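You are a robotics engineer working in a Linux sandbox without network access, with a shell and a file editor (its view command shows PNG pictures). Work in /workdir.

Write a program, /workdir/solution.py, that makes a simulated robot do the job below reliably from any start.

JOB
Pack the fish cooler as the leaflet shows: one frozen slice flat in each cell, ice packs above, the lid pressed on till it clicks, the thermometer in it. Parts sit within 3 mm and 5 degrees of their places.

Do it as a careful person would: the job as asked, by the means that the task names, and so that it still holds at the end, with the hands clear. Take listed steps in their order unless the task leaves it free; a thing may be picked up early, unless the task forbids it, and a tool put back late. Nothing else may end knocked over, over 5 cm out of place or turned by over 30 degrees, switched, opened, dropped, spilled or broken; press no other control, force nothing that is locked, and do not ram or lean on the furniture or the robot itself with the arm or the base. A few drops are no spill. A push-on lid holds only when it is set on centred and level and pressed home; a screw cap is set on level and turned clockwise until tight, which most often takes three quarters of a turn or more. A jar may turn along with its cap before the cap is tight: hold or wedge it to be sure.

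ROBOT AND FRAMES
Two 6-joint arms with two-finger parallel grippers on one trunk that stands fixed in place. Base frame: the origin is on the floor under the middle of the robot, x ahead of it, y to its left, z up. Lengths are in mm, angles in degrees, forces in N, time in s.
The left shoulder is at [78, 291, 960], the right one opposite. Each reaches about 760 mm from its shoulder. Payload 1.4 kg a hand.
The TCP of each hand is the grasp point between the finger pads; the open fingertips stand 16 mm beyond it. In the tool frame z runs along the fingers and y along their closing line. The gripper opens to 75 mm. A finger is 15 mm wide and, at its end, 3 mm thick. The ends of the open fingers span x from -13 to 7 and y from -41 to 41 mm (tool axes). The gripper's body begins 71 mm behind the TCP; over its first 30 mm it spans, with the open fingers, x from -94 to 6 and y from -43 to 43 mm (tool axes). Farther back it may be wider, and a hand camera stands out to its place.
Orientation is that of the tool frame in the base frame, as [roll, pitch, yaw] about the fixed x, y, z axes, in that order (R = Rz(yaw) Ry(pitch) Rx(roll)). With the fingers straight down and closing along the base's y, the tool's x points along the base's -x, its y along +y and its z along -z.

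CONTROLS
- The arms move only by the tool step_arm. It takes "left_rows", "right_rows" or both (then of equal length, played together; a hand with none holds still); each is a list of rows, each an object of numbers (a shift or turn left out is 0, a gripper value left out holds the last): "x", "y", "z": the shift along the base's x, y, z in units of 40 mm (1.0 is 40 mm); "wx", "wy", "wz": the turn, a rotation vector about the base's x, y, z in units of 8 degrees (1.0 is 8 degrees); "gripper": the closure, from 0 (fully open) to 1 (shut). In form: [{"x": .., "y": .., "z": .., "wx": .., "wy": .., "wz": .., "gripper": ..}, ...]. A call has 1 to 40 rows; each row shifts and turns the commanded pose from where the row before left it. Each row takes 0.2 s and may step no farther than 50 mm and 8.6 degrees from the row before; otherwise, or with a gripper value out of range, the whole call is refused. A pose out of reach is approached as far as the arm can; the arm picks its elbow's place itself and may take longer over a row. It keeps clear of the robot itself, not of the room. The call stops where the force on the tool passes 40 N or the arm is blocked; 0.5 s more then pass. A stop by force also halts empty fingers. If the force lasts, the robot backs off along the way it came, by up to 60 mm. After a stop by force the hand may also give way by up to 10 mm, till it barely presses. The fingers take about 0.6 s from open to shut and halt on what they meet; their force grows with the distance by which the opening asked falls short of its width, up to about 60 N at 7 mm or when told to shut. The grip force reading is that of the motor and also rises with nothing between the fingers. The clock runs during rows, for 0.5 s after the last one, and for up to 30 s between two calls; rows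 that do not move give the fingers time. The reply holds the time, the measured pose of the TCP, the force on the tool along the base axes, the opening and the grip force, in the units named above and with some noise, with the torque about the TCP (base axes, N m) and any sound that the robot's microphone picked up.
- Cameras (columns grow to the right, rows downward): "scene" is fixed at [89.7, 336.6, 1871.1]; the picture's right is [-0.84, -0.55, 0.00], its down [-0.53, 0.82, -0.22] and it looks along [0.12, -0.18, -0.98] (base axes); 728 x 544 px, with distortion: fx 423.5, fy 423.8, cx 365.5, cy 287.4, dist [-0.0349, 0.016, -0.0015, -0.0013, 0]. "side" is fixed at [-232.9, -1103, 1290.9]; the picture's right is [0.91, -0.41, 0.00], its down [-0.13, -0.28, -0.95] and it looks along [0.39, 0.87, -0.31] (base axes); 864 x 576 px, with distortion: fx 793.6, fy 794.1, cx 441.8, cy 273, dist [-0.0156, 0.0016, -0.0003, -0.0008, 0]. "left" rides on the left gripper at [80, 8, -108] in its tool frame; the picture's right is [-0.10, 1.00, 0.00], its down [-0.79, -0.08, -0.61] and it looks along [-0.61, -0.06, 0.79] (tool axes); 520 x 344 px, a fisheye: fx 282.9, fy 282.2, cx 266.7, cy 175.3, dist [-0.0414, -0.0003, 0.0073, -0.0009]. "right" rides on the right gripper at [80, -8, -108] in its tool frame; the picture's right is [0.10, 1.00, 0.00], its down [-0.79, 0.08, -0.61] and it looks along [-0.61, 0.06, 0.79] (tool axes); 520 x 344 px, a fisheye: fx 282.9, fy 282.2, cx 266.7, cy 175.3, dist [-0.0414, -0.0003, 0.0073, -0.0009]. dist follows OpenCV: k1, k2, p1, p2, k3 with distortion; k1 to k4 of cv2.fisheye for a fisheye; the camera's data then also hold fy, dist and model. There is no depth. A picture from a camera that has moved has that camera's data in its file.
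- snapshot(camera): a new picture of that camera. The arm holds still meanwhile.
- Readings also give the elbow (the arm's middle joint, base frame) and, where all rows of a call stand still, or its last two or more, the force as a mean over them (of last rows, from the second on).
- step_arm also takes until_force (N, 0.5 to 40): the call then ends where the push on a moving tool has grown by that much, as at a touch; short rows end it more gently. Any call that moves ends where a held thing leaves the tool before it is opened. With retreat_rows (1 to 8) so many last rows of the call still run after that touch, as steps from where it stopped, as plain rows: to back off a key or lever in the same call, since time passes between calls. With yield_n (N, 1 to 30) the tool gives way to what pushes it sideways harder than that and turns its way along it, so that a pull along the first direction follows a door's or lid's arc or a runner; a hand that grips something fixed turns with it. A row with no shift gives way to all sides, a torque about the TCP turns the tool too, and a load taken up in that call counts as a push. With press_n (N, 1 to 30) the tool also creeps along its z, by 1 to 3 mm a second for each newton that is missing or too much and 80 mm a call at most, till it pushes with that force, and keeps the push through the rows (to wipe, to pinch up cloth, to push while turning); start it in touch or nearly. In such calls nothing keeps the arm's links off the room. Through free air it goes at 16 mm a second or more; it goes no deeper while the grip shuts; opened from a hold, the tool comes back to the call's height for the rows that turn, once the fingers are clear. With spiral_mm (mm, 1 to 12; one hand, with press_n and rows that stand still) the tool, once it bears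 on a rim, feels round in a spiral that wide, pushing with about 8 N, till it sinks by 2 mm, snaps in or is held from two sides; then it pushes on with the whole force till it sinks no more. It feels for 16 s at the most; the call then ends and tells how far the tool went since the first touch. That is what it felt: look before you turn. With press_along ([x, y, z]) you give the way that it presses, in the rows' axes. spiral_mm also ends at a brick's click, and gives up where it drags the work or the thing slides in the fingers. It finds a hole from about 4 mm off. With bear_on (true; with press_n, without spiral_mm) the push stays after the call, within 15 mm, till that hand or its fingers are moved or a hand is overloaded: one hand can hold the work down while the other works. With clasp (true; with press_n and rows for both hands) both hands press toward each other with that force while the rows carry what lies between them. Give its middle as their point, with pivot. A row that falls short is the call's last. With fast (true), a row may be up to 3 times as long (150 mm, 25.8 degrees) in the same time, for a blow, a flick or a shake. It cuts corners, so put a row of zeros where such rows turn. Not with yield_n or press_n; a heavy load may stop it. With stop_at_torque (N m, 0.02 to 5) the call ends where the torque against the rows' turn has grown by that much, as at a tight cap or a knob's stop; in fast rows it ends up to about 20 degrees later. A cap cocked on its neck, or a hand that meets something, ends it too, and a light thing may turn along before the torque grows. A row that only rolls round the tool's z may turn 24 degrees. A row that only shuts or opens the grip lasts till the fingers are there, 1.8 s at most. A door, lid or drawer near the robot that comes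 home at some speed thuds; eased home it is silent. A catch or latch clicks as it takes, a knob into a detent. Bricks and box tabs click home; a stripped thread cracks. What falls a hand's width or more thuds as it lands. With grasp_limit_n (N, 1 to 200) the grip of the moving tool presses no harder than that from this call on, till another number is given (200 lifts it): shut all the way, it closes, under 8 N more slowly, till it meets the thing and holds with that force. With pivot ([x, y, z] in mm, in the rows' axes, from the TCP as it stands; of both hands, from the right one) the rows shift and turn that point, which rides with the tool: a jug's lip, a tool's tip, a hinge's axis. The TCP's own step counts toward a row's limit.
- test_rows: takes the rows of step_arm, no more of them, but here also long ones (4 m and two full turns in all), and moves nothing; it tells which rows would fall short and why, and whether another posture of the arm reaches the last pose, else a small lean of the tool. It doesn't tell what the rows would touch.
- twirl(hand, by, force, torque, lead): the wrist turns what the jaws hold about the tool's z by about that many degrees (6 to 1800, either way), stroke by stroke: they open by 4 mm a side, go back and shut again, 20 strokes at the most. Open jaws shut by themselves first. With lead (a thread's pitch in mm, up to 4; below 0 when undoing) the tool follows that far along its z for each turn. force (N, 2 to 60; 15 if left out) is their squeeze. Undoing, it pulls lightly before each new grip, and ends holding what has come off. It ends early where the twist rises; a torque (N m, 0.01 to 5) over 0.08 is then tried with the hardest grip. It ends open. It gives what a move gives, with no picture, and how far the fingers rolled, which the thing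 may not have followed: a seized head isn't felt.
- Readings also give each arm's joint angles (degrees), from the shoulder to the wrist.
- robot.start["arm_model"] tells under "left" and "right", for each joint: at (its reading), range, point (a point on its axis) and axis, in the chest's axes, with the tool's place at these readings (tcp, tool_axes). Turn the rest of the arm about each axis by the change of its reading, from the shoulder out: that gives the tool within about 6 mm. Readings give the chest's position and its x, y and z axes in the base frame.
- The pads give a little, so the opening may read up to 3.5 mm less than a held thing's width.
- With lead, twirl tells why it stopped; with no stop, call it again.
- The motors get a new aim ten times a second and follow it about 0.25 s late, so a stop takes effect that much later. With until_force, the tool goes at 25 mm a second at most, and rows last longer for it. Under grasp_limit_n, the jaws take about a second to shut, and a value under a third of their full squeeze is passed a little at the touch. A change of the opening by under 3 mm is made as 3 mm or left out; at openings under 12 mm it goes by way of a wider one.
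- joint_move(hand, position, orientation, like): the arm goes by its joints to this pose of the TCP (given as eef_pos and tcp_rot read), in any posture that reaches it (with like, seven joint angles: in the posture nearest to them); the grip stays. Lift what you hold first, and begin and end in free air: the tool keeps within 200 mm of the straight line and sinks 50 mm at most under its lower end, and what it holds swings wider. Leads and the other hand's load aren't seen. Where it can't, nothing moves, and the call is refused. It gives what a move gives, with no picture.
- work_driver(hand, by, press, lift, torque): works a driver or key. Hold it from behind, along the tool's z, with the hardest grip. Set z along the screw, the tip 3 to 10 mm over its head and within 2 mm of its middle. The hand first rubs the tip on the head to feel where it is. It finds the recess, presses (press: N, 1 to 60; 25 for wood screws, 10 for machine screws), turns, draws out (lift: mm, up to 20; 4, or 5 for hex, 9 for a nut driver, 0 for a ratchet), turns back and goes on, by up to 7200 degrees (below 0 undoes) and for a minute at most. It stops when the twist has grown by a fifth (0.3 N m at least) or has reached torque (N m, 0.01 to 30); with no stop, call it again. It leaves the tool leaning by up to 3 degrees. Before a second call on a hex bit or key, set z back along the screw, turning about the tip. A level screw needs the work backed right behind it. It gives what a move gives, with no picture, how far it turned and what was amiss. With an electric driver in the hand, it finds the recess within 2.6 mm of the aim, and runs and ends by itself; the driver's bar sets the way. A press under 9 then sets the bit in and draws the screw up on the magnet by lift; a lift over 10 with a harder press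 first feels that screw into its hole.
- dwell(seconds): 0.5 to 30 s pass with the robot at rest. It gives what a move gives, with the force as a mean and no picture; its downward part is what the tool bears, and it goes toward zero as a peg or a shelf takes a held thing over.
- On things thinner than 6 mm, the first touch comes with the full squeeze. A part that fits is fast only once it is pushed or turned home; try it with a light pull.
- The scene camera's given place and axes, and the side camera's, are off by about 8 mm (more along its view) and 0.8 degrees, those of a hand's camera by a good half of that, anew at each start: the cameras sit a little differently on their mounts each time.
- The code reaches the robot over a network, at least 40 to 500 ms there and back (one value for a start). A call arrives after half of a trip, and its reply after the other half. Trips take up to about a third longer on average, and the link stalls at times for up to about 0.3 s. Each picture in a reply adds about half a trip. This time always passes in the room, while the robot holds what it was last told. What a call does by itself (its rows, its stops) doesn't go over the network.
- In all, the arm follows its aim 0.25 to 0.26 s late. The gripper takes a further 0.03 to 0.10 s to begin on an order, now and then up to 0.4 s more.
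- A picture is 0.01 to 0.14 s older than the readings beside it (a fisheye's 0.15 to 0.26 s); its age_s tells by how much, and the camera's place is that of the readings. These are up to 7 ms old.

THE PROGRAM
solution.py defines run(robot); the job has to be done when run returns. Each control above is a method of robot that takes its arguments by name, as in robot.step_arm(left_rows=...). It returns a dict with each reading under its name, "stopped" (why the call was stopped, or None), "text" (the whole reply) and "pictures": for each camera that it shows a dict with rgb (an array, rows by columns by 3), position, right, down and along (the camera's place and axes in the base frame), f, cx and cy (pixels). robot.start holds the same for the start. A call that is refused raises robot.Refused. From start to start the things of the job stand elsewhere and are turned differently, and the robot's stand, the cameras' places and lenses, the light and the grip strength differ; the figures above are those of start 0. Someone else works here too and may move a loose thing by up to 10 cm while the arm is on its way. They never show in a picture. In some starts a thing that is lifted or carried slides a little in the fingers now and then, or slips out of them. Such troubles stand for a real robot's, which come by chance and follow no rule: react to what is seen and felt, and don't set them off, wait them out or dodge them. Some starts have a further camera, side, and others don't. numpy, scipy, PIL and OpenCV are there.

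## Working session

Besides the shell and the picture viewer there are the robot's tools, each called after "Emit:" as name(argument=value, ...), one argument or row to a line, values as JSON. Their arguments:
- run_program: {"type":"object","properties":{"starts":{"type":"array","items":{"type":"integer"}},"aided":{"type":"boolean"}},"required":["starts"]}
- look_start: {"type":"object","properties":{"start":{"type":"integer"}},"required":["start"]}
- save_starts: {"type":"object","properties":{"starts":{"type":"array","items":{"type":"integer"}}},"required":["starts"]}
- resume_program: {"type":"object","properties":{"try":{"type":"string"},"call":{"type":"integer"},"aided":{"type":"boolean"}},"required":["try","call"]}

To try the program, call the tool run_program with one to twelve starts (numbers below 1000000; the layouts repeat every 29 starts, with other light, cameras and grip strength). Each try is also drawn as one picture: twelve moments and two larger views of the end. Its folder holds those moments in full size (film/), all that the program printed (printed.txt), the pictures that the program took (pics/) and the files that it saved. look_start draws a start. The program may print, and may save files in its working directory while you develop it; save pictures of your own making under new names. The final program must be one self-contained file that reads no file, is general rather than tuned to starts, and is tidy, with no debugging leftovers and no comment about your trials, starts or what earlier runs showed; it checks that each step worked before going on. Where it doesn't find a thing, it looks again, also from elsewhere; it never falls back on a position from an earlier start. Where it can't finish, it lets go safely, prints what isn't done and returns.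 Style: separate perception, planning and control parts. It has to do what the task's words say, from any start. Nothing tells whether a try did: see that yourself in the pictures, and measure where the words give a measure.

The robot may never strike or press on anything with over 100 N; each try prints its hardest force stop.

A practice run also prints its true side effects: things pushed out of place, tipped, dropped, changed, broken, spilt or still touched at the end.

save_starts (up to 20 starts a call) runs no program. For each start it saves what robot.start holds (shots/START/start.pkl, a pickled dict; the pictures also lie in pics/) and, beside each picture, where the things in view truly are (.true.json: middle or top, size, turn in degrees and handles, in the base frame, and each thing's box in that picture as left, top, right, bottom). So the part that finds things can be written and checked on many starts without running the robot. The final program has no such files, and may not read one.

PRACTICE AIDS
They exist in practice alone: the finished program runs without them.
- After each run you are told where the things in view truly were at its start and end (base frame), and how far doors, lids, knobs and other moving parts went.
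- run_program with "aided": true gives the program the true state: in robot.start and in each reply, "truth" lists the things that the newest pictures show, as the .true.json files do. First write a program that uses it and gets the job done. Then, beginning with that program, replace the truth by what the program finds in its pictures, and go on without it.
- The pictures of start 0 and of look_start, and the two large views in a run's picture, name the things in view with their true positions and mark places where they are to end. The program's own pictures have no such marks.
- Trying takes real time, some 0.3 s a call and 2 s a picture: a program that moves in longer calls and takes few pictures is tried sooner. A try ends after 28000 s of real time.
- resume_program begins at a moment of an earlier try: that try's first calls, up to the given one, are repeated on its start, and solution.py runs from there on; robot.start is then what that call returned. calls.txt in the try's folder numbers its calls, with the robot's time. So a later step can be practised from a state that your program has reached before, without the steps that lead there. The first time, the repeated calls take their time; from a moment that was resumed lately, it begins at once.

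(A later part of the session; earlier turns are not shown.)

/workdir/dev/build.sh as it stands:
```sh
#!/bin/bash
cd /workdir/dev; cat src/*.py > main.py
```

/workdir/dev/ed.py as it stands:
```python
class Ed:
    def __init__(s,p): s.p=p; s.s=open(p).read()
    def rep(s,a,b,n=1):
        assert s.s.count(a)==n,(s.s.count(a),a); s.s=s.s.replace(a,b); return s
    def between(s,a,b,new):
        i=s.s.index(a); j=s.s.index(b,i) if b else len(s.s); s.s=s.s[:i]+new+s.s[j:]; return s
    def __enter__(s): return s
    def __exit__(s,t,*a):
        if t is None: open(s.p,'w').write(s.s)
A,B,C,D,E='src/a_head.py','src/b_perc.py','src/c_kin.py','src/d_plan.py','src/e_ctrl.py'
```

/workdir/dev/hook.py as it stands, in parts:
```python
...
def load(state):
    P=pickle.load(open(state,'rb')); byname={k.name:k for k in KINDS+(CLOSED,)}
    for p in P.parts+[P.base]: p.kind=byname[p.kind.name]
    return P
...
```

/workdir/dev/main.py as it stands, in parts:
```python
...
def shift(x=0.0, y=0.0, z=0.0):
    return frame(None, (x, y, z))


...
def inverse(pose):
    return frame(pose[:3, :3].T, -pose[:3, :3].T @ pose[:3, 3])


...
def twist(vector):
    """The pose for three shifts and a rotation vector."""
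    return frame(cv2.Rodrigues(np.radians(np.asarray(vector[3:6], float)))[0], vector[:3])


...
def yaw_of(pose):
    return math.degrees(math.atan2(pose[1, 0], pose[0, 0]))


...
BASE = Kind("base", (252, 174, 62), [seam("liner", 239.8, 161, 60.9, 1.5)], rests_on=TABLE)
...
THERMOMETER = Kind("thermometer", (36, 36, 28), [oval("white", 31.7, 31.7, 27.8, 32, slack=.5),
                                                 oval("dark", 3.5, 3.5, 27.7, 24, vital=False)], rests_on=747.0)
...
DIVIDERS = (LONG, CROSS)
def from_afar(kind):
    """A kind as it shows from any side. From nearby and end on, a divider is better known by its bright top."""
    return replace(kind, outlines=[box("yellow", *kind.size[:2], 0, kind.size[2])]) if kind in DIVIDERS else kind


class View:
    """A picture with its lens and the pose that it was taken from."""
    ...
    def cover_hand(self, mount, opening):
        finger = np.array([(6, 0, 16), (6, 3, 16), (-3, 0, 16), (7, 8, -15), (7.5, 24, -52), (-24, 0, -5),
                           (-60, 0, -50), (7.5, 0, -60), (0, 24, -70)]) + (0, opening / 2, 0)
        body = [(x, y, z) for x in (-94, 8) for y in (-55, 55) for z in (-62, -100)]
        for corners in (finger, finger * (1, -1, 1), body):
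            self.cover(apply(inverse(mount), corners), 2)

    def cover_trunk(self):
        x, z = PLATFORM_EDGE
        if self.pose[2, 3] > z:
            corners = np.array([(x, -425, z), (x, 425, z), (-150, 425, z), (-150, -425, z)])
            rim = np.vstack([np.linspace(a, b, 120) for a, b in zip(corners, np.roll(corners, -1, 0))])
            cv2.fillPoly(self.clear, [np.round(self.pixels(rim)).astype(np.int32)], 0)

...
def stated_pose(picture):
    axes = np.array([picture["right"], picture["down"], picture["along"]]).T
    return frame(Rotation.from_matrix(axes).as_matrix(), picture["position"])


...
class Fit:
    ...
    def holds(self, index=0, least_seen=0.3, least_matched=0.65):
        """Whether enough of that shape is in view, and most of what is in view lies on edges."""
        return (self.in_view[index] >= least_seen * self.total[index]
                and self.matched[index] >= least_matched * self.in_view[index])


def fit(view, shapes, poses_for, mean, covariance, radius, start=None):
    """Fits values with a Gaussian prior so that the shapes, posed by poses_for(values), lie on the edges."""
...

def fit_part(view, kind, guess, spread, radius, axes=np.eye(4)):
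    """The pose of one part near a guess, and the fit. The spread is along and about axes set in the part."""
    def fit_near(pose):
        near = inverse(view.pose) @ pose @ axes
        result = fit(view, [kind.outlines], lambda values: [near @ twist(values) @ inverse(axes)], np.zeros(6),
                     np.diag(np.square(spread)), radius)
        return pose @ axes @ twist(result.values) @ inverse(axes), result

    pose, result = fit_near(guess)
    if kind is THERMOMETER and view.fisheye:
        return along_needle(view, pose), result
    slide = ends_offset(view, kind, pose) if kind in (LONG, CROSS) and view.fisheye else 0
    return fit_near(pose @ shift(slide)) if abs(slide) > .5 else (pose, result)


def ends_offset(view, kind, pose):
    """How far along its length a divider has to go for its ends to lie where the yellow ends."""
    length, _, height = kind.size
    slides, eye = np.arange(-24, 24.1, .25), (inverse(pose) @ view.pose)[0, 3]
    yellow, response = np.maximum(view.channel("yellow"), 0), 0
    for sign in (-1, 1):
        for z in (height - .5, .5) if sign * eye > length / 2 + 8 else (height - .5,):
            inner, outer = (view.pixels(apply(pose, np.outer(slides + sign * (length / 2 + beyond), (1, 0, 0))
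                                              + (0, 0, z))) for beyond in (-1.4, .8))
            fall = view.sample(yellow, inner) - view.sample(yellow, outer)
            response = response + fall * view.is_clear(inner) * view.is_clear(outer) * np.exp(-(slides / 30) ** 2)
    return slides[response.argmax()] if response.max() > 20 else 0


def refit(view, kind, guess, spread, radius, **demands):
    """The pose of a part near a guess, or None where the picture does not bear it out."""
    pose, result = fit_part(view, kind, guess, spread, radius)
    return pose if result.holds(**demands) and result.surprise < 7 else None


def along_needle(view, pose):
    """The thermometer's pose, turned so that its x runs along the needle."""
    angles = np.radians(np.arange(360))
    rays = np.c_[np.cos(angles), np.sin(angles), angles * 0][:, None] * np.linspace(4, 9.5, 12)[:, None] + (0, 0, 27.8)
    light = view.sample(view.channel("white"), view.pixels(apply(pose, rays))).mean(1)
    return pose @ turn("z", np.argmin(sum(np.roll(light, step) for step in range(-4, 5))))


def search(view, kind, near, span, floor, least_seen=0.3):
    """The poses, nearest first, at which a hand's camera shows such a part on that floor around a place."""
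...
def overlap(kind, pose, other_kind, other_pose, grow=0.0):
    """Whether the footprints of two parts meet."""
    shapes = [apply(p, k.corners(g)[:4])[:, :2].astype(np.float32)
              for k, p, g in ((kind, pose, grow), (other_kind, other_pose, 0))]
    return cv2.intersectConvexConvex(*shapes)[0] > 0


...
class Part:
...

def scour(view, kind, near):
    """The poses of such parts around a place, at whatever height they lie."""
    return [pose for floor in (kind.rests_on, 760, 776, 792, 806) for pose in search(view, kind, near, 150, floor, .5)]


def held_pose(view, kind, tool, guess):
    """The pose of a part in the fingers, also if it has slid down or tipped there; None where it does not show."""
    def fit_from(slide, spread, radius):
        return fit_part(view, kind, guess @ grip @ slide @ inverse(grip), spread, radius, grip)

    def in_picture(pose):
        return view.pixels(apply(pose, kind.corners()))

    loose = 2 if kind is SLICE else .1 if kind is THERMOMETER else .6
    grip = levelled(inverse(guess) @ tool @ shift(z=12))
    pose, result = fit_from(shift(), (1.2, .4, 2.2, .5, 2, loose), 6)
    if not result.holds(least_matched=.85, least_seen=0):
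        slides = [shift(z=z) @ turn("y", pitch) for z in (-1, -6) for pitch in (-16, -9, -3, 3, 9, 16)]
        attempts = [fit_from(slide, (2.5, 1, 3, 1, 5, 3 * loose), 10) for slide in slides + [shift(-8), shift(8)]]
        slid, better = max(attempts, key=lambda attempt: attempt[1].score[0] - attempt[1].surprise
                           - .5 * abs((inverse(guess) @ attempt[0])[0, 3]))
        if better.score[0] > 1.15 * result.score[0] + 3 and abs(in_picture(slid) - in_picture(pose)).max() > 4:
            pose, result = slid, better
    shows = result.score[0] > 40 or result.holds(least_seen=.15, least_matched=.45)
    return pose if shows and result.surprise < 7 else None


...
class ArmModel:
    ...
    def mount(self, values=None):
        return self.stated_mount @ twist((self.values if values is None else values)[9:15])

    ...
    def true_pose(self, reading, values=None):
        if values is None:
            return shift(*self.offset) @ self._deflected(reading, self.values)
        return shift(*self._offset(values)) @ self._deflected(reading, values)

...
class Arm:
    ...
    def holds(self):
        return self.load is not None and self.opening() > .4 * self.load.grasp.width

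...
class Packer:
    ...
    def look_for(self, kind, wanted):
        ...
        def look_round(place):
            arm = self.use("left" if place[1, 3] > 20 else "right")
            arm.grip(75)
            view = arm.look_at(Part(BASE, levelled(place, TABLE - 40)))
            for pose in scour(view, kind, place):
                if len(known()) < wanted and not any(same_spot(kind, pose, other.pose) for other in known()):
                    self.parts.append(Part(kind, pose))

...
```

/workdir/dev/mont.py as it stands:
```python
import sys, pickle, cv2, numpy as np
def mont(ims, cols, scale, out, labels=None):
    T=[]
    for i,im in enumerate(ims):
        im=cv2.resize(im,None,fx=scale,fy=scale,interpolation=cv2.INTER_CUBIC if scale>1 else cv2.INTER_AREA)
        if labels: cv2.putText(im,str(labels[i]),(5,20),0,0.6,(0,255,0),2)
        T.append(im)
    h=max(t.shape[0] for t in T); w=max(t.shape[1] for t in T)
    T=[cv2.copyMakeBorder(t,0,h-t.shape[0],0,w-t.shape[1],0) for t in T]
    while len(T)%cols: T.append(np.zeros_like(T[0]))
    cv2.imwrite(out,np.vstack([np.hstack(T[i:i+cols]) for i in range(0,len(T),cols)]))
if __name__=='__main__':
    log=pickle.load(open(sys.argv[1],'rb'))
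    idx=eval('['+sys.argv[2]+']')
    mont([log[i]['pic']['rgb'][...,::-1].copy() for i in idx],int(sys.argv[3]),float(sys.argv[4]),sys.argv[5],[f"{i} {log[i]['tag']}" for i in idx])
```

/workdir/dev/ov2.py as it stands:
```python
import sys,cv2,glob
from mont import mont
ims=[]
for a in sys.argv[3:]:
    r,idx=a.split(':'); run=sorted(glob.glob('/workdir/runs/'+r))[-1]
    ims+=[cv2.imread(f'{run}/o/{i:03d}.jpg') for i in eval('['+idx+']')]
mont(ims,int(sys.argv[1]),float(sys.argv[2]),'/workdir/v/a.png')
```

```bash
cd /workdir/dev && python3 - <<'EOF'
from ed import *
with Ed(B) as e:
    e.between("def fit_part(view, kind, guess, spread, radius, axes=np.eye(4)):","def ends_offset(",'''def fit_part(view, kind, guess, spread, radius, axes=np.eye(4)):
    """The pose of one part near a guess, and the fit. The spread is along and about axes set in the part."""
    near = inverse(view.pose) @ guess @ axes
    result = fit(view, [kind.outlines], lambda values: [near @ twist(values) @ inverse(axes)], np.zeros(6),
                 np.diag(np.square(spread)), radius)
    pose = guess @ axes @ twist(result.values) @ inverse(axes)
    return along_needle(view, pose) if kind is THERMOMETER and view.fisheye else pose, result


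''')
    e.rep("""    pose, result = fit_part(view, kind, guess, spread, radius)
    return pose if result.holds(**demands)""","""    pose, result = fit_part(view, kind, guess, spread, radius)
    slide = ends_offset(view, kind, pose) if kind in DIVIDERS else 0
    if abs(slide) > .5:
        pose, result = fit_part(view, kind, pose @ shift(slide), spread, radius)
    return pose if result.holds(**demands)""")
    e.between("def scour(view, kind, near):","def held_pose(",'''def scour(view, kind, near, others):
    """The poses of such parts around a place, on the table or on other things."""
    floors = (kind.rests_on,) + ((752,) if kind in DIVIDERS else (760, 776, 792, 806))
    poses = [pose for floor in floors for pose in search(view, from_afar(kind), near, 150, floor, .5)]
    return [pose for pose in poses if pose[2, 3] < kind.rests_on + 5
            or any(overlap(kind, pose, other.kind, other.pose) for other in others)]


''')
    e.rep("""    pose, result = fit_from(shift(), (1.2, .4, 2.2, .5, 2, loose), 6)
    if not result.holds(least_matched=.85, least_seen=0):
""","""    spread = (.3, .4, .3, .5, .1, loose) if kind in DIVIDERS else (1.2, .4, 2.2, .5, 2, loose)
    pose, result = fit_from(shift(), spread, 6)
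    if kind not in DIVIDERS and not result.holds(least_matched=.85, least_seen=0):
""")
with Ed(E) as e:
    e.rep("for pose in scour(view, kind, place):","for pose in scour(view, kind, place, self.parts + [self.base]):")
EOF
./build.sh; cat > y3.py <<'EOF'
import sys,pickle,glob,re
from main import *
np.set_printoptions(precision=1,suppress=True,linewidth=220)
for run in sys.argv[1:]:
    L=open(f'../runs/{run}/log.txt').read()
    for n in [int(x) for x in re.findall(r'PIC (\d+) left look_round',L)][:6]:
        d=pickle.load(open(f'../runs/{run}/raw/{n:03d}.pkl','rb')); m=d['model']; p=d['pic']
        tool=m.true_pose(stated_pose(p)@inverse(m.stated_mount)); v=View(p,tool@m.mount()); v.cover_hand(m.mount(),75); v.cover_trunk()
        near=shift(*[(x,y) for y in range(620,-400,-200) for x in (300,500)][[int(x) for x in re.findall(r'PIC (\d+) left look_round',L)].index(n)])
        print(run,n,[(t['name'][:5],t['centre'][:2]) for t in d['truth'] if 'divider' in t['name']])
        for k in DIVIDERS: print('    ',k.name,[np.r_[q[:3,3],yaw_of(q)] for q in scour(v,k,near,[Part(BASE,d['base'])])])
EOF
export OMP_NUM_THREADS=1 OPENBLAS_NUM_THREADS=1; python3 y3.py 019_start2 019_start13 019_start9 019_start6 019_start26
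```

```text
019_start2 23 [('long ', [370.0, 430.0]), ('cross', [331.0, 475.0]), ('cross', [291.0, 476.0])]
     long divider [array([345. , 472. , 743.9,  88.9])]
     cross divider [array([305.3, 474. , 743.9,  89.1]), array([265.4, 474.5, 743.8, -90.8])]
019_start2 24 [('long ', [370.0, 430.0]), ('cross', [331.0, 475.0]), ('cross', [291.0, 476.0])]
     long divider []
     cross divider []
019_start2 25 [('long ', [370.0, 430.0]), ('cross', [331.0, 475.0]), ('cross', [291.0, 476.0])]
     long divider [array([358.5, 431.3, 743.7,  88.7])]
     cross divider [array([317.7, 479.5, 744.1,  88.8]), array([276.6, 483.6, 743.7,  88.9])]
019_start2 26 [('long ', [370.0, 430.0]), ('cross', [331.0, 475.0]), ('cross', [291.0, 476.0])]
     long divider []
     cross divider []
019_start2 27 [('long ', [370.0, 430.0]), ('cross', [331.0, 475.0]), ('cross', [291.0, 476.0])]
     long divider [array([345.4, 368. , 743.8,  89. ])]
     cross divider []
019_start2 28 [('long ', [370.0, 430.0]), ('cross', [331.0, 475.0]), ('cross', [291.0, 476.0])]
     long divider []
     cross divider []
019_start13 23 [('long ', [361.0, 411.0]), ('cross', [322.0, 457.0]), ('cross', [282.0, 458.0])]
     long divider [array([358.5, 472.1, 743.8,  87.7])]
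     cross divider [array([318.7, 472. , 744. ,  87.8]), array([278.9, 470. , 743.9,  88.1])]
019_start13 24 [('long ', [361.0, 411.0]), ('cross', [322.0, 457.0]), ('cross', [282.0, 458.0])]
     long divider []
     cross divider []
019_start13 25 [('long ', [361.0, 411.0]), ('cross', [322.0, 457.0]), ('cross', [282.0, 458.0])]
     long divider [array([360.8, 416.3, 743.7,  87.7])]
     cross divider [array([281.9, 465.5, 743.6,  88. ]), array([322.4, 464.5, 743.5,  87.9])]
019_start13 26 [('long ', [361.0, 411.0]), ('cross', [322.0, 457.0]), ('cross', [282.0, 458.0])]
     long divider []
     cross divider []
019_start13 27 [('long ', [361.0, 411.0]), ('cross', [322.0, 457.0]), ('cross', [282.0, 458.0])]
     long divider [array([359.9, 367.3, 743.8,  88.4])]
     cross divider []
019_start13 28 [('long ', [361.0, 411.0]), ('cross', [322.0, 457.0]), ('cross', [282.0, 458.0])]
     long divider []
     cross divider []
019_start9 23 [('long ', [314.0, 584.0]), ('cross', [276.0, 631.0]), ('cross', [236.0, 632.0])]
     long divider [array([326.6, 590.6, 744.2,  87.1]), array([299. , 682.7, 744.2,  87.2])]
     cross divider [array([289.8, 639.9, 742.5,  87.2]), array([249. , 641.4, 744.1,  87.4]), array([296.8, 734.2, 744. ,  84. ])]
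019_start6 26 [('long ', [457.0, 417.0]), ('cross', [417.0, 462.0]), ('cross', [377.0, 462.0])]
     long divider []
     cross divider [array([383. , 469.4, 743.5,  89.8])]
019_start6 27 [('long ', [457.0, 417.0]), ('cross', [417.0, 462.0]), ('cross', [377.0, 462.0])]
     long divider [array([464.4, 469.6, 744.1,  89.8])]
     cross divider [array([425. , 469.8, 743.6,  89.8])]
019_start26 31 [('long ', [501.0, 75.0]), ('cross', [428.0, 418.0]), ('cross', [388.0, 416.0])]
     long divider []
     cross divider []
019_start26 32 [('long ', [501.0, 75.0]), ('cross', [428.0, 418.0]), ('cross', [388.0, 416.0])]
     long divider []
     cross divider []
019_start26 33 [('long ', [501.0, 75.0]), ('cross', [428.0, 418.0]), ('cross', [388.0, 416.0])]
     long divider []
     cross divider [array([416.7, 423.3, 743.7, -86.7])]
019_start26 43 [('long ', [501.0, 75.0]), ('cross', [500.0, 114.0]), ('cross', [388.0, 416.0])]
     long divider []
     cross divider [array([374. , 423.4, 744.2, -86.9])]
019_start26 44 [('long ', [501.0, 75.0]), ('cross', [500.0, 114.0]), ('cross', [388.0, 416.0])]
     long divider []
     cross divider []
019_start26 45 [('long ', [501.0, 75.0]), ('cross', [500.0, 114.0]), ('cross', [388.0, 416.0])]
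     long divider [array([496.5,  88. , 744.1, -89. ]), array([486.1,  96. , 751.8, -89. ])]
     cross divider []
```

```bash
cd /workdir/dev && awk -F'[[/]' '$2>=385 && $2<=530' ../runs/019_start26/log.txt | grep -E "SEAT|drag|SLIDE|lower|settle" | cut -c1-200; cat y1.py
```

```text
[389/696s]    drag 10 want [-1.1 -2.2 -0.8] got [ 0.7 -1.9 -2.5 -1. ]
[394/710s]   SEAT slice [-76.7 -37.6] [-2.  -1.6  0.1 -0.   0.   0.8] truth [-0.8 -2.3  0.  -0. ]
[396/712s]   SEAT slice [-76.7 -37.6] [-2.  -1.5  0.  -0.  -0.   0.2] truth [-0.8 -2.3  0.  -0. ]
[396/712s] SLIDE slice 0
[400/725s]    settle 1 [ 0.1  0.4  0.6 -0.3  0.1 -0. ] lag 1.7 
[405/731s]    lower 5 [ 0.1 -0.4  0.4  0.2 -0.1  0.2] lag 2.3 [-1.4, 2.1, 0.0]
[418/748s]    drag 13 want [-2.1 -1.7 -0.2] got [ 0.3 -2.3 -3.4  0.1]
[423/762s]   SEAT slice [-76.7 -37.6] [-2.1 -1.4  0.  -0.   0.   0.2] truth [-0.8 -1.3  0.  -0. ]
[425/764s]   SEAT slice [-76.7 -37.6] [-2.  -1.4  0.  -0.  -0.   0.4] truth [-0.8 -1.3  0.  -0. ]
[425/764s] SLIDE slice 0
[429/777s]    settle 1 [-0.1 -0.5 -1.1 -0.3  0.2  0. ] lag 2.5 
[434/784s]    lower 5 [-0.2  0.2  0.1  0.1 -0.1 -0.2] lag 2.9 [0.3, -0.2, 1.3]
[447/800s]    drag 13 want [-2.2 -1.6 -0.4] got [ 0.1 -2.  -4.5 -0.3]
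[452/814s]   SEAT slice [-76.7 -37.6] [-2.2 -1.   0.  -0.   0.   0.4] truth [-1.8 -1.3  0.  -0. ]
[454/816s]   SEAT slice [-76.7 -37.6] [-2.1 -1.   0.  -0.  -0.   0.5] truth [-1.8 -1.3  0.  -0. ]
[454/816s] SLIDE slice 0
[458/829s]    settle 1 [ 0.9  0.5 -1.1 -0.1  0.   0.2] lag 1.9 
[463/836s]    lower 5 [ 1.7  1.3  1.4 -0.  -0.2  0. ] lag 2.3 [-7.1, 6.7, 1.0]
[477/854s]    drag 14 want [-2.3 -1.1 -0.5] got [ 1.8  1.  -2.8 -0.1]
[482/868s]   SEAT slice [-76.7 -37.6] [-2.3 -0.8  0.  -0.   0.   0.4] truth [-1.8 -1.3  0.  -0. ]
[484/870s]   SEAT slice [-76.7 -37.6] [-2.2 -0.7  0.  -0.  -0.   0.6] truth [-1.8 -1.3  0.  -0. ]
[484/870s] SLIDE slice 0
[488/882s]    settle 1 [ 0.5  1.1  0.4 -0.5 -0.1  0.1] lag 0.6 
[493/889s]    lower 5 [ 1.7 -1.1  1.8 -0.3 -0.4  0.1] lag 1.6 [-2.0, 1.3, 0.9]
[516/919s]    drag 23 want [-2.4 -0.8 -0.6] got [ 0.2 -1.8 -2.5 -0.5]
[521/932s]   SEAT slice [-76.7 -37.6] [-1.9 -1.1  0.  -0.   0.   1.1] truth [-0.8 -1.3  0.   1. ]
[523/935s]   SEAT slice [-76.7 -37.6] [-2.  -1.   0.  -0.   0.   1.1] truth [-0.8 -1.3  0.   1. ]
[527/942s]    settle 0 [ 0.6 -0.7 -2.3  0.2  0.3 -0. ] lag 1.7 
[530/945s]    settle 2 [ 0.3  0.2  0.6  0.1 -0.1  0. ] lag -0.2 
import sys,pickle
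from main import *
np.set_printoptions(precision=1,suppress=True,linewidth=220)
run,a,b=sys.argv[1],int(sys.argv[2]),int(sys.argv[3])
M=pickle.load(open(f'/workdir/runs/{run}/mot.pkl','rb'))
for m in M:
    if a<=m['call']<=b:
        g=gap(m['read'],m['cmd'])
        print(m['call'],m['who'][:8].ljust(8),m['n'],'true',m['true'][:3,3],'yaw %.1f'%yaw_of(m['true']),'lead',g,'F',m['F'],m['w'])
```

```bash
cd /workdir/dev && python3 y1.py 019_start26 404 421; echo; python3 y1.py 019_start26 462 480; echo;  python3 y1.py 019_start26 492 519
```

```text
404 lower    2 true [525.8   5.1 792.8] yaw -177.8 lead [-3.1  5.9 -8.9 -0.3  0.4  0. ] F [0.6, -0.4, 0.4] 26.0
405 lower    2 true [525.4   5.8 789.2] yaw -177.7 lead [-2.9  5.4 -8.8 -0.   0.3  0.2] F [-1.4, 2.1, 0.0] 26.0
406 drag     2 true [524.9   5.5 787.7] yaw -177.8 lead [-2.4  5.7 -9.2 -0.1  0.2  0.2] F [-1.3, 0.5, 0.6] 26.0
407 drag     2 true [525.4   5.2 787.2] yaw -177.7 lead [ -2.9   6.  -10.8  -0.1   0.3   0.1] F [-1.2, 0.6, 1.1] 26.0
408 drag     2 true [525.8   4.6 786.4] yaw -177.7 lead [ -3.3   6.5 -12.    0.    0.4   0.2] F [0.8, -1.4, 1.3] 26.0
409 drag     2 true [526.1   5.3 784.9] yaw -177.6 lead [ -3.6   5.8 -12.5   0.    0.4   0.1] F [-2.1, 2.2, 1.7] 26.0
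410 drag     2 true [525.9   4.6 784.7] yaw -177.6 lead [ -3.4   6.5 -14.3   0.    0.5   0.1] F [-0.4, -0.6, 2.2] 26.0
411 drag     2 true [525.2   3.5 784.7] yaw -177.7 lead [ -4.8   5.9 -14.3   0.    0.5   0.1] F [-0.5, 0.4, 2.2] 26.0
412 drag     2 true [524.9   3.  784.7] yaw -177.8 lead [ -5.9   5.7 -14.3  -0.1   0.7   0.1] F [2.4, -1.4, 3.3] 26.0
413 drag     2 true [524.6   2.5 784.9] yaw -177.8 lead [ -6.7   6.1 -14.5   0.    0.8   0.1] F [2.0, -0.9, 2.5] 26.0
414 drag     2 true [524.5   2.6 784.9] yaw -177.7 lead [ -7.7   6.5 -14.5   0.2   1.    0.2] F [1.5, -1.1, 1.7] 26.0
415 drag     2 true [524.4   2.6 785. ] yaw -177.6 lead [ -8.8   6.9 -14.6   0.3   1.2   0.1] F [2.0, -0.8, 2.3] 26.0
416 drag     2 true [524.2   2.5 785. ] yaw -177.5 lead [ -9.7   7.5 -14.6   0.3   1.4   0.1] F [2.1, -0.9, 2.3] 26.0
417 drag     2 true [524.2   2.6 785.1] yaw -177.3 lead [-10.4   8.2 -14.7   0.6   1.7   0. ] F [2.9, -1.5, 1.6] 26.0
418 drag     2 true [525.6   3.5 785.8] yaw -177.3 lead [-4.4  4.5 -9.6 -0.2  0.3  0.1] F [4.7, -2.9, -0.3] 26.0
419 slide    3 true [524.2   4.7 786.4] yaw -177.4 lead [-3.   3.3 -2.1 -0.5 -0.1 -0. ] F [5.5, -3.8, -1.5] 26.0
420 _follow  5 true [523.3   5.8 825.4] yaw -177.5 lead [-1.5  4.5 -0.5 -0.2 -0.2  0.1] F [1.4, -0.6, -0.7] 26.0
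421 _follow  23 true [190.1 499.3 990.8] yaw -179.8 lead [-2.3  6.1 -5.8 -0.5 -0.1 -0.2] F [0.4, -1.6, -0.4] 26.0

462 lower    2 true [525.5   5.6 795.3] yaw -177.3 lead [-2.1  3.8 -8.8  0.   0.5  0.3] F [1.1, -0.9, 0.5] 26.0
463 lower    2 true [524.4   4.  788.3] yaw -177.3 lead [-0.5  5.2 -7.7 -0.   0.3  0.3] F [-7.1, 6.7, 1.0] 26.0
464 drag     2 true [525.1   6.4 785.3] yaw -177.1 lead [-1.2  2.7 -6.7 -0.2 -0.   0. ] F [-2.4, 1.8, 0.7] 26.0
465 drag     2 true [526.1   6.6 785.3] yaw -177.0 lead [-2.2  2.5 -8.7 -0.   0.1  0. ] F [3.6, -3.1, -0.2] 26.0
466 drag     2 true [526.3   5.3 785. ] yaw -177.0 lead [ -2.4   3.8 -10.4   0.    0.3   0.1] F [-0.5, 1.5, 1.5] 26.0
467 drag     2 true [526.4   5.3 784.9] yaw -177.0 lead [ -2.5   3.8 -12.3   0.    0.3   0.1] F [0.1, -0.2, 1.6] 26.0
468 drag     2 true [526.2   4.9 784.7] yaw -177.0 lead [ -2.3   4.2 -14.1   0.    0.3   0.1] F [-1.6, 0.9, 2.8] 26.0
469 drag     2 true [526.5   5.1 785.1] yaw -176.9 lead [ -5.    2.9 -14.6   0.2   0.5  -0.3] F [4.6, -4.9, 1.5] 26.0
470 drag     2 true [525.3   3.2 784.8] yaw -177.3 lead [ -6.3   3.4 -14.3   0.3   0.9  -0.3] F [1.5, -0.9, 3.1] 26.0
471 drag     2 true [525.2   3.2 784.8] yaw -177.2 lead [ -7.5   4.  -14.3   0.4   1.   -0.3] F [2.2, -0.9, 3.3] 26.0
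472 drag     2 true [525.    3.  784.9] yaw -177.2 lead [ -8.6   4.7 -14.4   0.3   1.3  -0.4] F [1.2, -1.2, 3.7] 26.0
473 drag     2 true [524.9   3.2 784.9] yaw -177.0 lead [ -9.5   5.3 -14.4   0.6   1.6  -0.6] F [2.8, -1.4, 2.8] 26.0
474 drag     2 true [524.8   3.3 784.9] yaw -177.1 lead [-10.4   5.8 -14.4   0.7   1.8  -0.5] F [-0.3, -0.8, 2.2] 26.0
475 drag     2 true [524.5   3.3 784.9] yaw -177.0 lead [-11.1   6.4 -14.4   0.8   1.9  -0.6] F [1.8, -0.6, 2.2] 26.0
476 drag     2 true [524.4   3.4 785. ] yaw -177.0 lead [-11.8   7.1 -14.5   0.9   2.1  -0.5] F [1.8, -1.5, 1.9] 26.0
477 drag     2 true [526.2   5.  785.4] yaw -176.8 lead [-2.4  3.6 -8.2 -0.1  0.4  0.1] F [-2.9, 1.7, 0.1] 26.0
478 slide    3 true [523.8   4.8 787.6] yaw -177.2 lead [-0.   3.8 -2.3 -0.4 -0.1  0.3] F [-5.7, 5.3, 0.3] 26.0
479 _follow  5 true [522.5   7.1 825.8] yaw -177.2 lead [-1.2  1.5  1.5 -0.4 -0.3 -0. ] F [1.0, -0.9, -0.5] 26.0
480 _follow  23 true [189.6 500.7 988. ] yaw -179.9 lead [-1.8  2.6 -1.7 -0.4 -0.  -0.1] F [0.3, -0.4, 0.2] 26.0

492 lower    2 true [525.9   4.7 794.7] yaw -177.1 lead [-2.8  5.3 -7.   0.   0.7  0.2] F [0.3, -0.7, 0.8] 26.0
493 lower    2 true [524.5   5.8 787.9] yaw -177.4 lead [-1.2  4.2 -5.5 -0.3  0.2  0.2] F [-2.0, 1.3, 0.9] 26.0
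494 drag     2 true [525.1   5.5 785.6] yaw -177.4 lead [-1.8  4.5 -5.2 -0.4  0.1  0.2] F [-3.0, 1.1, 0.2] 26.0
495 drag     2 true [525.1   4.9 785.2] yaw -177.4 lead [-1.8  5.1 -6.8 -0.3  0.2  0.2] F [-0.4, 1.4, 1.0] 26.0
496 drag     2 true [525.4   5.  785. ] yaw -177.3 lead [-2.1  5.  -8.6 -0.3  0.2  0.1] F [-1.3, 0.5, 1.4] 26.0
497 drag     2 true [526.    4.9 784.9] yaw -177.3 lead [ -2.7   5.1 -10.5  -0.2   0.3   0.2] F [-2.2, 2.4, 0.8] 26.0
498 drag     2 true [525.6   3.7 784.6] yaw -177.3 lead [ -4.6   5.5 -10.2   0.    0.7  -0.1] F [-5.8, 3.9, 2.5] 26.0
499 drag     2 true [525.2   3.4 784.9] yaw -177.3 lead [ -6.2   6.1 -10.6   0.4   1.2  -0.3] F [1.5, -0.9, 2.2] 26.0
500 drag     2 true [524.9   3.7 784.8] yaw -177.3 lead [ -7.4   6.4 -10.5   0.5   1.5  -0.4] F [0.4, -0.6, 1.6] 26.0
501 drag     2 true [524.7   3.4 784.9] yaw -177.3 lead [ -8.5   7.  -10.6   0.5   1.5  -0.5] F [1.8, -1.0, 2.4] 26.0
502 drag     2 true [524.3   3.1 785. ] yaw -177.4 lead [ -9.2   7.9 -10.7   0.8   1.9  -0.3] F [3.0, -2.4, 1.4] 26.0
503 drag     2 true [524.7   4.1 785.1] yaw -177.3 lead [-10.2   7.9 -10.8   0.9   2.   -0.3] F [1.9, -0.7, 1.3] 26.0
504 drag     2 true [524.1   3.6 785.2] yaw -177.3 lead [-10.7   8.3 -10.9   0.9   2.2  -0.2] F [2.0, -2.6, 2.1] 26.0
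505 drag     2 true [523.9   4.8 785. ] yaw -177.2 lead [-11.3   8.  -10.7   1.    2.3  -0.1] F [-2.2, 2.3, 1.4] 26.0
506 drag     2 true [521.6   4.3 785.2] yaw -177.3 lead [ -9.3   7.4 -10.9   0.8   1.9  -0.1] F [-1.7, 1.0, 0.8] 26.0
507 drag     2 true [521.2   5.5 784.9] yaw -177.5 lead [ -6.7   5.9 -10.5   0.5   1.4  -0.1] F [-2.2, 1.4, 0.9] 26.0
508 drag     2 true [521.5   4.8 784.8] yaw -177.8 lead [ -4.6   5.1 -10.4   0.    0.9  -0.1] F [-2.7, 2.0, 1.6] 26.0
509 drag     2 true [523.1   4.6 784.9] yaw -177.7 lead [ -4.    4.5 -10.5   0.    0.9  -0.1] F [-2.6, 1.7, 1.3] 26.0
510 drag     2 true [523.8   3.3 784.7] yaw -177.8 lead [ -3.9   5.  -10.3   0.    0.9  -0.1] F [-2.3, 2.0, 1.4] 26.0
511 drag     2 true [524.2   3.8 784.8] yaw -177.7 lead [ -4.5   5.6 -10.4   0.    0.9  -0.1] F [2.0, -1.7, 3.1] 26.0
512 drag     2 true [524.    3.6 784.7] yaw -177.7 lead [ -5.5   6.3 -10.4   0.2   1.1  -0.1] F [2.1, -0.4, 2.4] 26.0
513 drag     2 true [524.1   3.8 784.9] yaw -177.5 lead [ -6.3   7.  -10.6   0.5   1.4  -0.1] F [1.7, -1.6, 3.0] 26.0
514 drag     2 true [523.8   3.5 785. ] yaw -177.4 lead [ -7.1   7.8 -10.7   0.5   1.6  -0.1] F [2.3, -2.2, 2.0] 26.0
515 drag     2 true [524.    4.1 785.1] yaw -177.3 lead [ -7.7   8.4 -10.8   0.7   1.8  -0.1] F [1.9, -1.1, 0.6] 26.0
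516 drag     2 true [524.7   4.  785.5] yaw -177.2 lead [-1.9  4.3 -5.9 -0.2  0.4  0.2] F [0.4, -1.3, 0.8] 26.0
517 slide    3 true [523.6   4.2 785.8] yaw -177.4 lead [-0.8  4.1  1.8 -0.4  0.1  0.2] F [-0.6, 0.1, -0.5] 26.0
518 _follow  5 true [521.4   5.  823.6] yaw -177.5 lead [ 0.   2.6  3.4 -0.4 -0.4 -0. ] F [0.2, 0.8, -0.5] 26.0
519 _follow  23 true [186.7 499.1 987.4] yaw -179.8 lead [ 1.6  4.1  0.4 -0.5  0.  -0.2] F [0.1, -1.1, -1.3] 26.0
```

```bash
cd /workdir/dev && python3 ov2.py 3 0.7 "019_start26:$(awk -F'[[/]' '$2>=385 && $2<=455' ../runs/019_start26/log.txt | grep PIC | awk '{print $3}' | head -6 | paste -sd,)"; for r in 018_start0 018_start1 018_start16 018_start24 019_start18 019_start26 019_start3; do echo == $r; grep -E "SEAT (slice|ice)|SLIDE" ../runs/$r/log.txt | awk '{$1="";print}' | sed 's/  */ /g' | cut -c1-120 | head -40; done | head -150
```

```text
== 018_start0
 SEAT slice [ 0. -37.6] [ 1.2 -1.1 -0. -0. -0. -0. ] truth [ 0.6 -1. 0. 0. ]
 SEAT slice [ 0. 37.6] [ 1.9 -1.6 -0. 0. 0. -0.5] truth [ 1.4 -2. 0. -1. ]
 SEAT slice [ 0. 37.6] [ 1.6 -1.5 -0. -0. 0. -0.5] truth [ 1.4 -2. 0. -1. ]
 SLIDE slice 3
 SEAT slice [ 0. 37.6] [ 0.4 -0.3 0. -0. -0. 0.4] truth [ 0.4 -1. 0. 0. ]
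 SEAT slice [76.7 37.6] [ 1.3 1.4 -0. -0. -0. 0.5] truth [1.4 1.7 0. 0. ]
 SEAT slice [76.7 37.6] [ 1.2 1.2 0. -0. -0. 0.5] truth [1.4 1.7 0. 0. ]
 SEAT slice [-76.7 37.6] [ 1.9 -3.3 -0. 0. 0. 0.9] truth [ 1.1 -4. 0. 1. ]
 SEAT slice [-76.7 37.6] [ 1.9 -3.3 -0. 0. 0. 1. ] truth [ 1.1 -4. 0. 1. ]
 SLIDE slice 1
 SEAT slice [-76.7 37.6] [ 0.3 0.1 0. -0. -0. -0. ] truth [ 0.1 -0. 0. 0. ]
 SEAT slice [-76.7 -37.6] [ 4.4 -0.2 -0.1 -0. 0.1 -0.2] truth [ 3.3 -1.3 0. 0. ]
 SEAT slice [-76.7 -37.6] [ 4.1 -0.4 -0.1 -0. 0. 0.2] truth [ 3.3 -1.3 0. 0. ]
 SLIDE slice 0
 SEAT slice [-76.7 -37.6] [ 2.3 0.4 0. -0. 0. -0.1] truth [ 1.3 -0.3 0. 0. ]
 SEAT slice [-76.7 -37.6] [ 2.2 0.4 0. -0. 0. -0.3] truth [ 1.3 -0.3 0. 0. ]
 SLIDE slice 0
 SEAT slice [-76.7 -37.6] [ 1.1 1. 0. -0. 0. -0.2] truth [ 0.3 -0.3 0. 0. ]
 SEAT slice [ 76.7 -37.6] [ 1.5 0.4 -0. -0. 0. 0.6] truth [1.9 0.1 0. 1. ]
 SEAT ice pack [0. 0.] [-0.4 -0.8 0.1 0. -0. 0. ] truth [-2. -1. 0. 0.]
 SEAT ice pack [76.7 0. ] [-0.3 0.2 -0.1 0. -0. 0.4] truth [-0.7 -0.3 0. 1. ]
 SEAT ice pack [-76.7 0. ] [-2.1 -0.9 0. -0. 0. 0.6] truth [-1.3 -1.7 0. 1. ]
 SEAT ice pack [-76.7 0. ] [-1. -1.3 0. -0. 0.1 0.7] truth [-1.3 -1.7 0. 1. ]
== 018_start1
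 SEAT slice [-76.7 -37.6] [ 0.7 -1.6 0. 0. -0. 0.1] truth [ 0.7 -1.1 0. -0. ]
 SEAT slice [-76.7 37.6] [ 1.4 -1.2 0. -0. 0. -1. ] truth [ 1.3 -1.6 0. -1. ]
 SEAT slice [-76.7 37.6] [ 1.3 -1.4 0. -0. 0. -1. ] truth [ 1.3 -1.6 0. -1. ]
 SLIDE slice 1
 SEAT slice [-76.7 37.6] [ 0.9 -1. 0. -0. 0. -0.8] truth [ 0.2 -0.7 0. -1. ]
 SEAT slice [ 0. -37.6] [ 5.6 -1.7 0.1 0. 0. -0.5] truth [ 5.5 -1.5 0. -1. ]
 SEAT slice [ 0. -37.6] [ 5.7 -1.5 0.1 -0. 0. -0.4] truth [ 5.5 -1.5 0. -1. ]
 SLIDE slice 2
 SEAT slice [ 0. -37.6] [-0.2 0.3 -0.1 -0. -0. -0.3] truth [-0.9 0.7 0. -0. ]
 SEAT slice [ 0. 37.6] [ 2.5 -1.8 0. 0. 0. -1. ] truth [ 2. -1.5 0. -1. ]
 SEAT slice [ 0. 37.6] [ 2.5 -1.8 -0. 0. 0. -1. ] truth [ 2. -1.5 0. -1. ]
 SLIDE slice 3
 SEAT slice [ 0. 37.6] [ 1.7 -0.8 0. -0. 0. -0.2] truth [ 1. -1.6 0. -0. ]
 SEAT slice [ 0. 37.6] [ 1.7 -0.8 0. -0. 0. -0.4] truth [ 1. -1.6 0. -0. ]
 SLIDE slice 3
 SEAT slice [ 0. 37.6] [ 1.5 -0.7 0. -0. 0. -0.1] truth [ 1. -1.6 0. -0. ]
 SEAT slice [76.7 37.6] [-1.3 -0.9 0. -0. 0. 0.1] truth [-1.4 -1. 0. -0. ]
 SEAT slice [ 76.7 -37.6] [ 2. 0.2 0. -0. 0. -0.7] truth [ 1.9 -0. 0. -1. ]
 SEAT slice [ 76.7 -37.6] [ 2. 0.3 0. -0. 0. -0.5] truth [ 1.9 -0. 0. -1. ]
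 SLIDE slice 4
 SEAT slice [ 76.7 -37.6] [-1.6 1.9 -0. -0. -0. -0. ] truth [-2.3 1.4 0. -0. ]
 SEAT slice [ 76.7 -37.6] [-1.5 1.9 -0. -0. 0. 0. ] truth [-2.3 1.4 0. -0. ]
 SLIDE slice 4
 SEAT slice [ 76.7 -37.6] [-0.3 -1.3 0. 0. 0. -0.9] truth [-0.9 -1.4 0. -1. ]
 SEAT ice pack [-76.7 0. ] [-0.5 -2.7 -0. -0. 0.1 0.1] truth [-1.4 -2.2 0. -0. ]
 SEAT ice pack [-76.7 0. ] [-0.7 -2.8 -0. -0. 0.1 0. ] truth [-1.4 -2.2 0. -0. ]
 SLIDE ice pack 0
 SEAT ice pack [-76.7 0. ] [-1. -0.9 -0. -0.1 0. 0.4] truth [-1.7 -0.2 0. -0. ]
 SEAT ice pack [0. 0.] [-0.7 -1.4 0. -0. 0. 0.3] truth [-1.8 -1.3 0. -0. ]
 SEAT ice pack [76.7 0. ] [-0.9 -2. 0.1 -0. 0.1 0.8] truth [-0.2 -1.1 0. -0. ]
 SEAT ice pack [76.7 0. ] [-0.9 -2.2 0.1 -0. 0.1 0.9] truth [-0.2 -1.1 0. -0. ]
 SLIDE ice pack 2
 SEAT ice pack [76.7 0. ] [-1.7 -1.8 0. -0. 0. 0.9] truth [-1.2 -1.2 0. -0. ]
 SEAT ice pack [76.7 0. ] [-1.7 -2. 0. -0. 0. 0.9] truth [-1.2 -1.2 0. -0. ]
 SLIDE ice pack 2
 SEAT ice pack [76.7 0. ] [-2.1 -1.4 0. -0. 0. 1. ] truth [-1.2 -1.2 0. -0. ]
 SEAT ice pack [76.7 0. ] [-2. -1.7 0. 0. 0. 1. ] truth [-1.2 -1.2 0. -0. ]
 SLIDE ice pack 2
 SEAT ice pack [76.7 0. ] [-2.4 -1.1 0. 0. 0. 1. ] truth [-1.2 -1.2 0. -0. ]
 SEAT ice pack [76.7 0. ] [-2.1 -1.3 -0. -0. 0. 1. ] truth [-1.2 -1.2 0. -0. ]
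== 018_start16
 SEAT slice [-76.7 37.6] [ 1.8 -1.4 -0. 0. 0. 1.2] truth [ 1.9 -1. 0. 1. ]
 SEAT slice [-76.7 37.6] [ 1.8 -1.5 -0. 0. 0. 1.1] truth [ 1.9 -1. 0. 1. ]
 SLIDE slice 1
 SEAT slice [-76.7 37.6] [ 0.7 0.5 0. 0. -0. 1.6] truth [0.1 0.3 0. 1. ]
 SEAT slice [-76.7 -37.6] [-0.9 -0.7 0. 0. 0. -0.6] truth [-0.4 -0.5 0. -1. ]
 SEAT slice [ 0. 37.6] [ 1.9 -0.3 -0. 0. 0. 0. ] truth [1.7 0.2 0. 0. ]
 SEAT slice [ 0. 37.6] [ 1.8 -0.4 -0. 0. 0. 0.1] truth [1.7 0.2 0. 0. ]
 SLIDE slice 3
 SEAT slice [ 0. 37.6] [ 0.2 -0.6 0. 0. -0. -0.1] truth [-0.4 -0.5 0. 0. ]
 SEAT slice [ 0. -37.6] [-1.2 -0.5 0. 0. -0. 2.2] truth [-1.7 -0.2 0. 2. ]
 SEAT slice [ 76.7 -37.6] [ 2. 1.8 -0. -0. -0. -0.8] truth [ 1.3 2.6 0. -1. ]
 SEAT slice [ 76.7 -37.6] [ 1.9 1.8 -0. 0. 0. -0.8] truth [ 1.3 2.6 0. -1. ]
 SLIDE slice 4
 SEAT slice [ 76.7 -37.6] [ 1.5 -0.4 0. 0. -0. -0.2] truth [ 1.1 0.6 0. -1. ]
 SEAT slice [76.7 37.6] [-4.1 0.3 -0.1 0. -0. -0.4] truth [-4.7 0.1 0. -1. ]
 SEAT slice [76.7 37.6] [-4.1 0.6 -0.1 0. -0. -0.5] truth [-4.7 0.1 0. -1. ]
 SLIDE slice 5
 SEAT slice [76.7 37.6] [-1. -0.5 0.1 0. -0. 0. ] truth [-0.7 -0.4 0. 0. ]
 SEAT ice pack [-76.7 0. ] [-0.3 -0.5 -0. -0. 0. -0.5] truth [-0.8 -1. 0. -1. ]
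 SEAT ice pack [0. 0.] [-1.6 0.3 -0. 0. -0. -0.3] truth [-2. 0.2 0. 0. ]
 SEAT ice pack [76.7 0. ] [-1.2 0.1 -0. 0. -0. -0.2] truth [-2.3 0.4 0. 0. ]
== 018_start24
 SEAT slice [ 0. -37.6] [ 0.6 -2. 0. -0. 0. -0.2] truth [ 0.6 -1.2 0. -1. ]
 SEAT slice [ 0. -37.6] [ 0.6 -1.9 0. -0. 0. -0.2] truth [ 0.6 -1.2 0. -1. ]
 SLIDE slice 2
 SEAT slice [ 0. -37.6] [-0.6 3. 0. -0. 0. -0.1] truth [-0.9 3.7 0. -1. ]
 SEAT slice [ 0. -37.6] [-0.7 2.8 0. -0. 0. 0. ] truth [-0.9 3.7 0. -1. ]
 SLIDE slice 2
 SEAT slice [ 0. -37.6] [-1.2 -2.7 0. -0. 0. -3.5] truth [-1.4 -1.4 0. -4. ]
 SEAT slice [ 0. -37.6] [-1.3 -2.8 0. 0. -0. -3.8] truth [-1.4 -1.4 0. -4. ]
 SLIDE slice 2
 SEAT slice [ 0. -37.6] [-1.3 1.5 0. -0. -0. -0.1] truth [-1.8 2.6 0. 0. ]
 SEAT slice [ 0. -37.6] [-1.3 1.4 0. -0. -0. -0.1] truth [-1.8 2.6 0. 0. ]
 SLIDE slice 2
 SEAT slice [ 0. -37.6] [-1. -2.8 0. -0. 0. -2.8] truth [-1.3 -2.4 0. -3. ]
 SEAT slice [ 0. -37.6] [-1. -2.9 0. -0. -0. -2.8] truth [-1.3 -2.4 0. -3. ]
 SEAT slice [ 0. 37.6] [-0.3 -0. 0. -0. 0. -0. ] truth [ 0.5 0.3 0. -1. ]
 SEAT slice [ 76.7 -37.6] [ 2.7 0.9 0.1 -0. 0. -0.8] truth [ 3. 1.4 0. -1. ]
 SEAT slice [ 76.7 -37.6] [ 2.7 1. 0. -0. -0. -0.9] truth [ 3. 1.4 0. -1. ]
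 SLIDE slice 4
 SEAT slice [ 76.7 -37.6] [-1.5 0.5 -0.1 -0. -0. -1.4] truth [-1.9 -0. 0. -2. ]
 SEAT slice [-76.7 37.6] [ 0.1 -1.9 0. -0. -0. 0.6] truth [ 1.1 -3. 0. 0. ]
 SEAT slice [-76.7 37.6] [ 0.3 -2.1 0. 0. -0. 0.8] truth [ 1.1 -3. 0. 0. ]
 SLIDE slice 1
 SEAT slice [-76.7 37.6] [ 1.2 0. 0.1 -0. -0. 0.1] truth [ 2.9 -0.9 0. 0. ]
 SEAT slice [76.7 37.6] [-0.5 2.5 0. -0. 0. -0.6] truth [-1. 2.6 0. -1. ]
 SEAT slice [76.7 37.6] [-0.3 2.1 0. -0. 0. -0.5] truth [-1. 2.6 0. -1. ]
 SLIDE slice 5
 SEAT slice [76.7 37.6] [-1.1 -1. 0.1 -0. 0. -1.9] truth [-1.7 -1.5 0. -2. ]
 SEAT slice [-76.7 -37.6] [-0.2 -2. 0. 0. -0. -0.3] truth [ 0.9 -1.6 0. -1. ]
 SEAT slice [-76.7 -37.6] [ 0. -2.3 0. 0. -0. -0.7] truth [ 0.9 -1.6 0. -1. ]
 SLIDE slice 0
 SEAT slice [-76.7 -37.6] [ 0.3 0.1 0. 0. -0. -0.4] truth [ 0.7 0.4 0. -1. ]
 SEAT ice pack [0. 0.] [ 1.1 1.2 0. -0. 0. -0.5] truth [0.9 1.1 0. 0. ]
 SEAT ice pack [76.7 0. ] [-0.1 1.1 0.1 -0. 0. -0.5] truth [ 0.6 1.5 0. -1. ]
 SEAT ice pack [-76.7 0. ] [ 0.9 1.8 0. -0. 0. -0.1] truth [1.2 1.7 0. 0. ]
 SEAT ice pack [-76.7 0. ] [ 0.6 1.3 0. 0. -0. -0.2] truth [1.2 1.7 0. 0. ]
== 019_start18
 SEAT slice [-76.7 37.6] [ 1.6 0.9 -0. -0. 0. -0.6] truth [ 1.4 0.3 0. -1. ]
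 SEAT slice [ 0. 37.6] [ 0.8 -0.6 -0. 0. 0. -0.3] truth [ 0.4 0. 0. -1. ]
 SEAT slice [76.7 37.6] [ 1.8 1.1 -0. 0. 0. -0.3] truth [ 1.4 1.7 0. -1. ]
 SEAT slice [76.7 37.6] [ 1.7 1.2 -0. 0. 0. -0.4] truth [ 1.4 1.7 0. -1. ]
 SLIDE slice 5
 SEAT slice [76.7 37.6] [-0.3 1.1 0. 0. -0. -0.3] truth [-0.6 1.7 0. -1. ]
 SEAT slice [-76.7 -37.6] [ 0.5 -1.6 0. 0. 0. -0.1] truth [ 0.6 -0.7 0. -1. ]
 SEAT slice [ 0. -37.6] [ 2.1 -2.2 -0. 0. -0. -0.6] truth [ 1.6 -2. 0. -1. ]
 SEAT slice [ 0. -37.6] [ 1.9 -2.2 -0. -0. 0. -0.5] truth [ 1.6 -2. 0. -1. ]
 SLIDE slice 2
 SEAT slice [ 0. -37.6] [-0.1 -1.8 0.1 0. -0. -0.2] truth [-0.4 -1. 0. 0. ]
 SEAT slice [ 0. -37.6] [-0.2 -1.8 0.1 -0. -0. 0.3] truth [-0.4 -1. 0. 0. ]
 SEAT slice [ 76.7 -37.6] [ 2.5 2.1 -0.1 -0. 0. -0.5] truth [ 1.6 1.7 0. -1. ]
 SEAT slice [ 76.7 -37.6] [ 2. 2.3 -0. -0. 0. -0.7] truth [ 1.6 1.7 0. -1. ]
 SLIDE slice 4
 SEAT slice [ 76.7 -37.6] [-1.1 1.5 0.1 -0. 0. -0.7] truth [-2.4 1.7 0. -1. ]
 SEAT slice [ 76.7 -37.6] [-1.3 1.6 0.1 -0. 0. -0.7] truth [-2.4 1.7 0. -1. ]
 SLIDE slice 4
 SEAT slice [ 76.7 -37.6] [-1.4 1.4 0. -0. 0. -0.6] truth [-2.4 1.7 0. -1. ]
 SEAT slice [ 76.7 -37.6] [-1.7 1.5 0. -0. 0. -0.3] truth [-2.4 1.7 0. -1. ]
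 SLIDE slice 4
 SEAT slice [ 76.7 -37.6] [-1.4 1.4 -0. -0. 0. -0.6] truth [-2.4 1.7 0. -1. ]
 SEAT slice [ 76.7 -37.6] [-1.8 1.6 0. -0. 0. -0.7] truth [-2.4 1.7 0. -1. ]
 SLIDE slice 4
 SEAT slice [ 76.7 -37.6] [-1.2 1.3 -0. -0. 0. -0.7] truth [-2.4 1.7 0. -1. ]
 SEAT ice pack [-76.7 0. ] [ 0.4 -0.7 -0.1 -0. -0. -0.4] truth [ 1.3 -0.7 0. -1. ]
```

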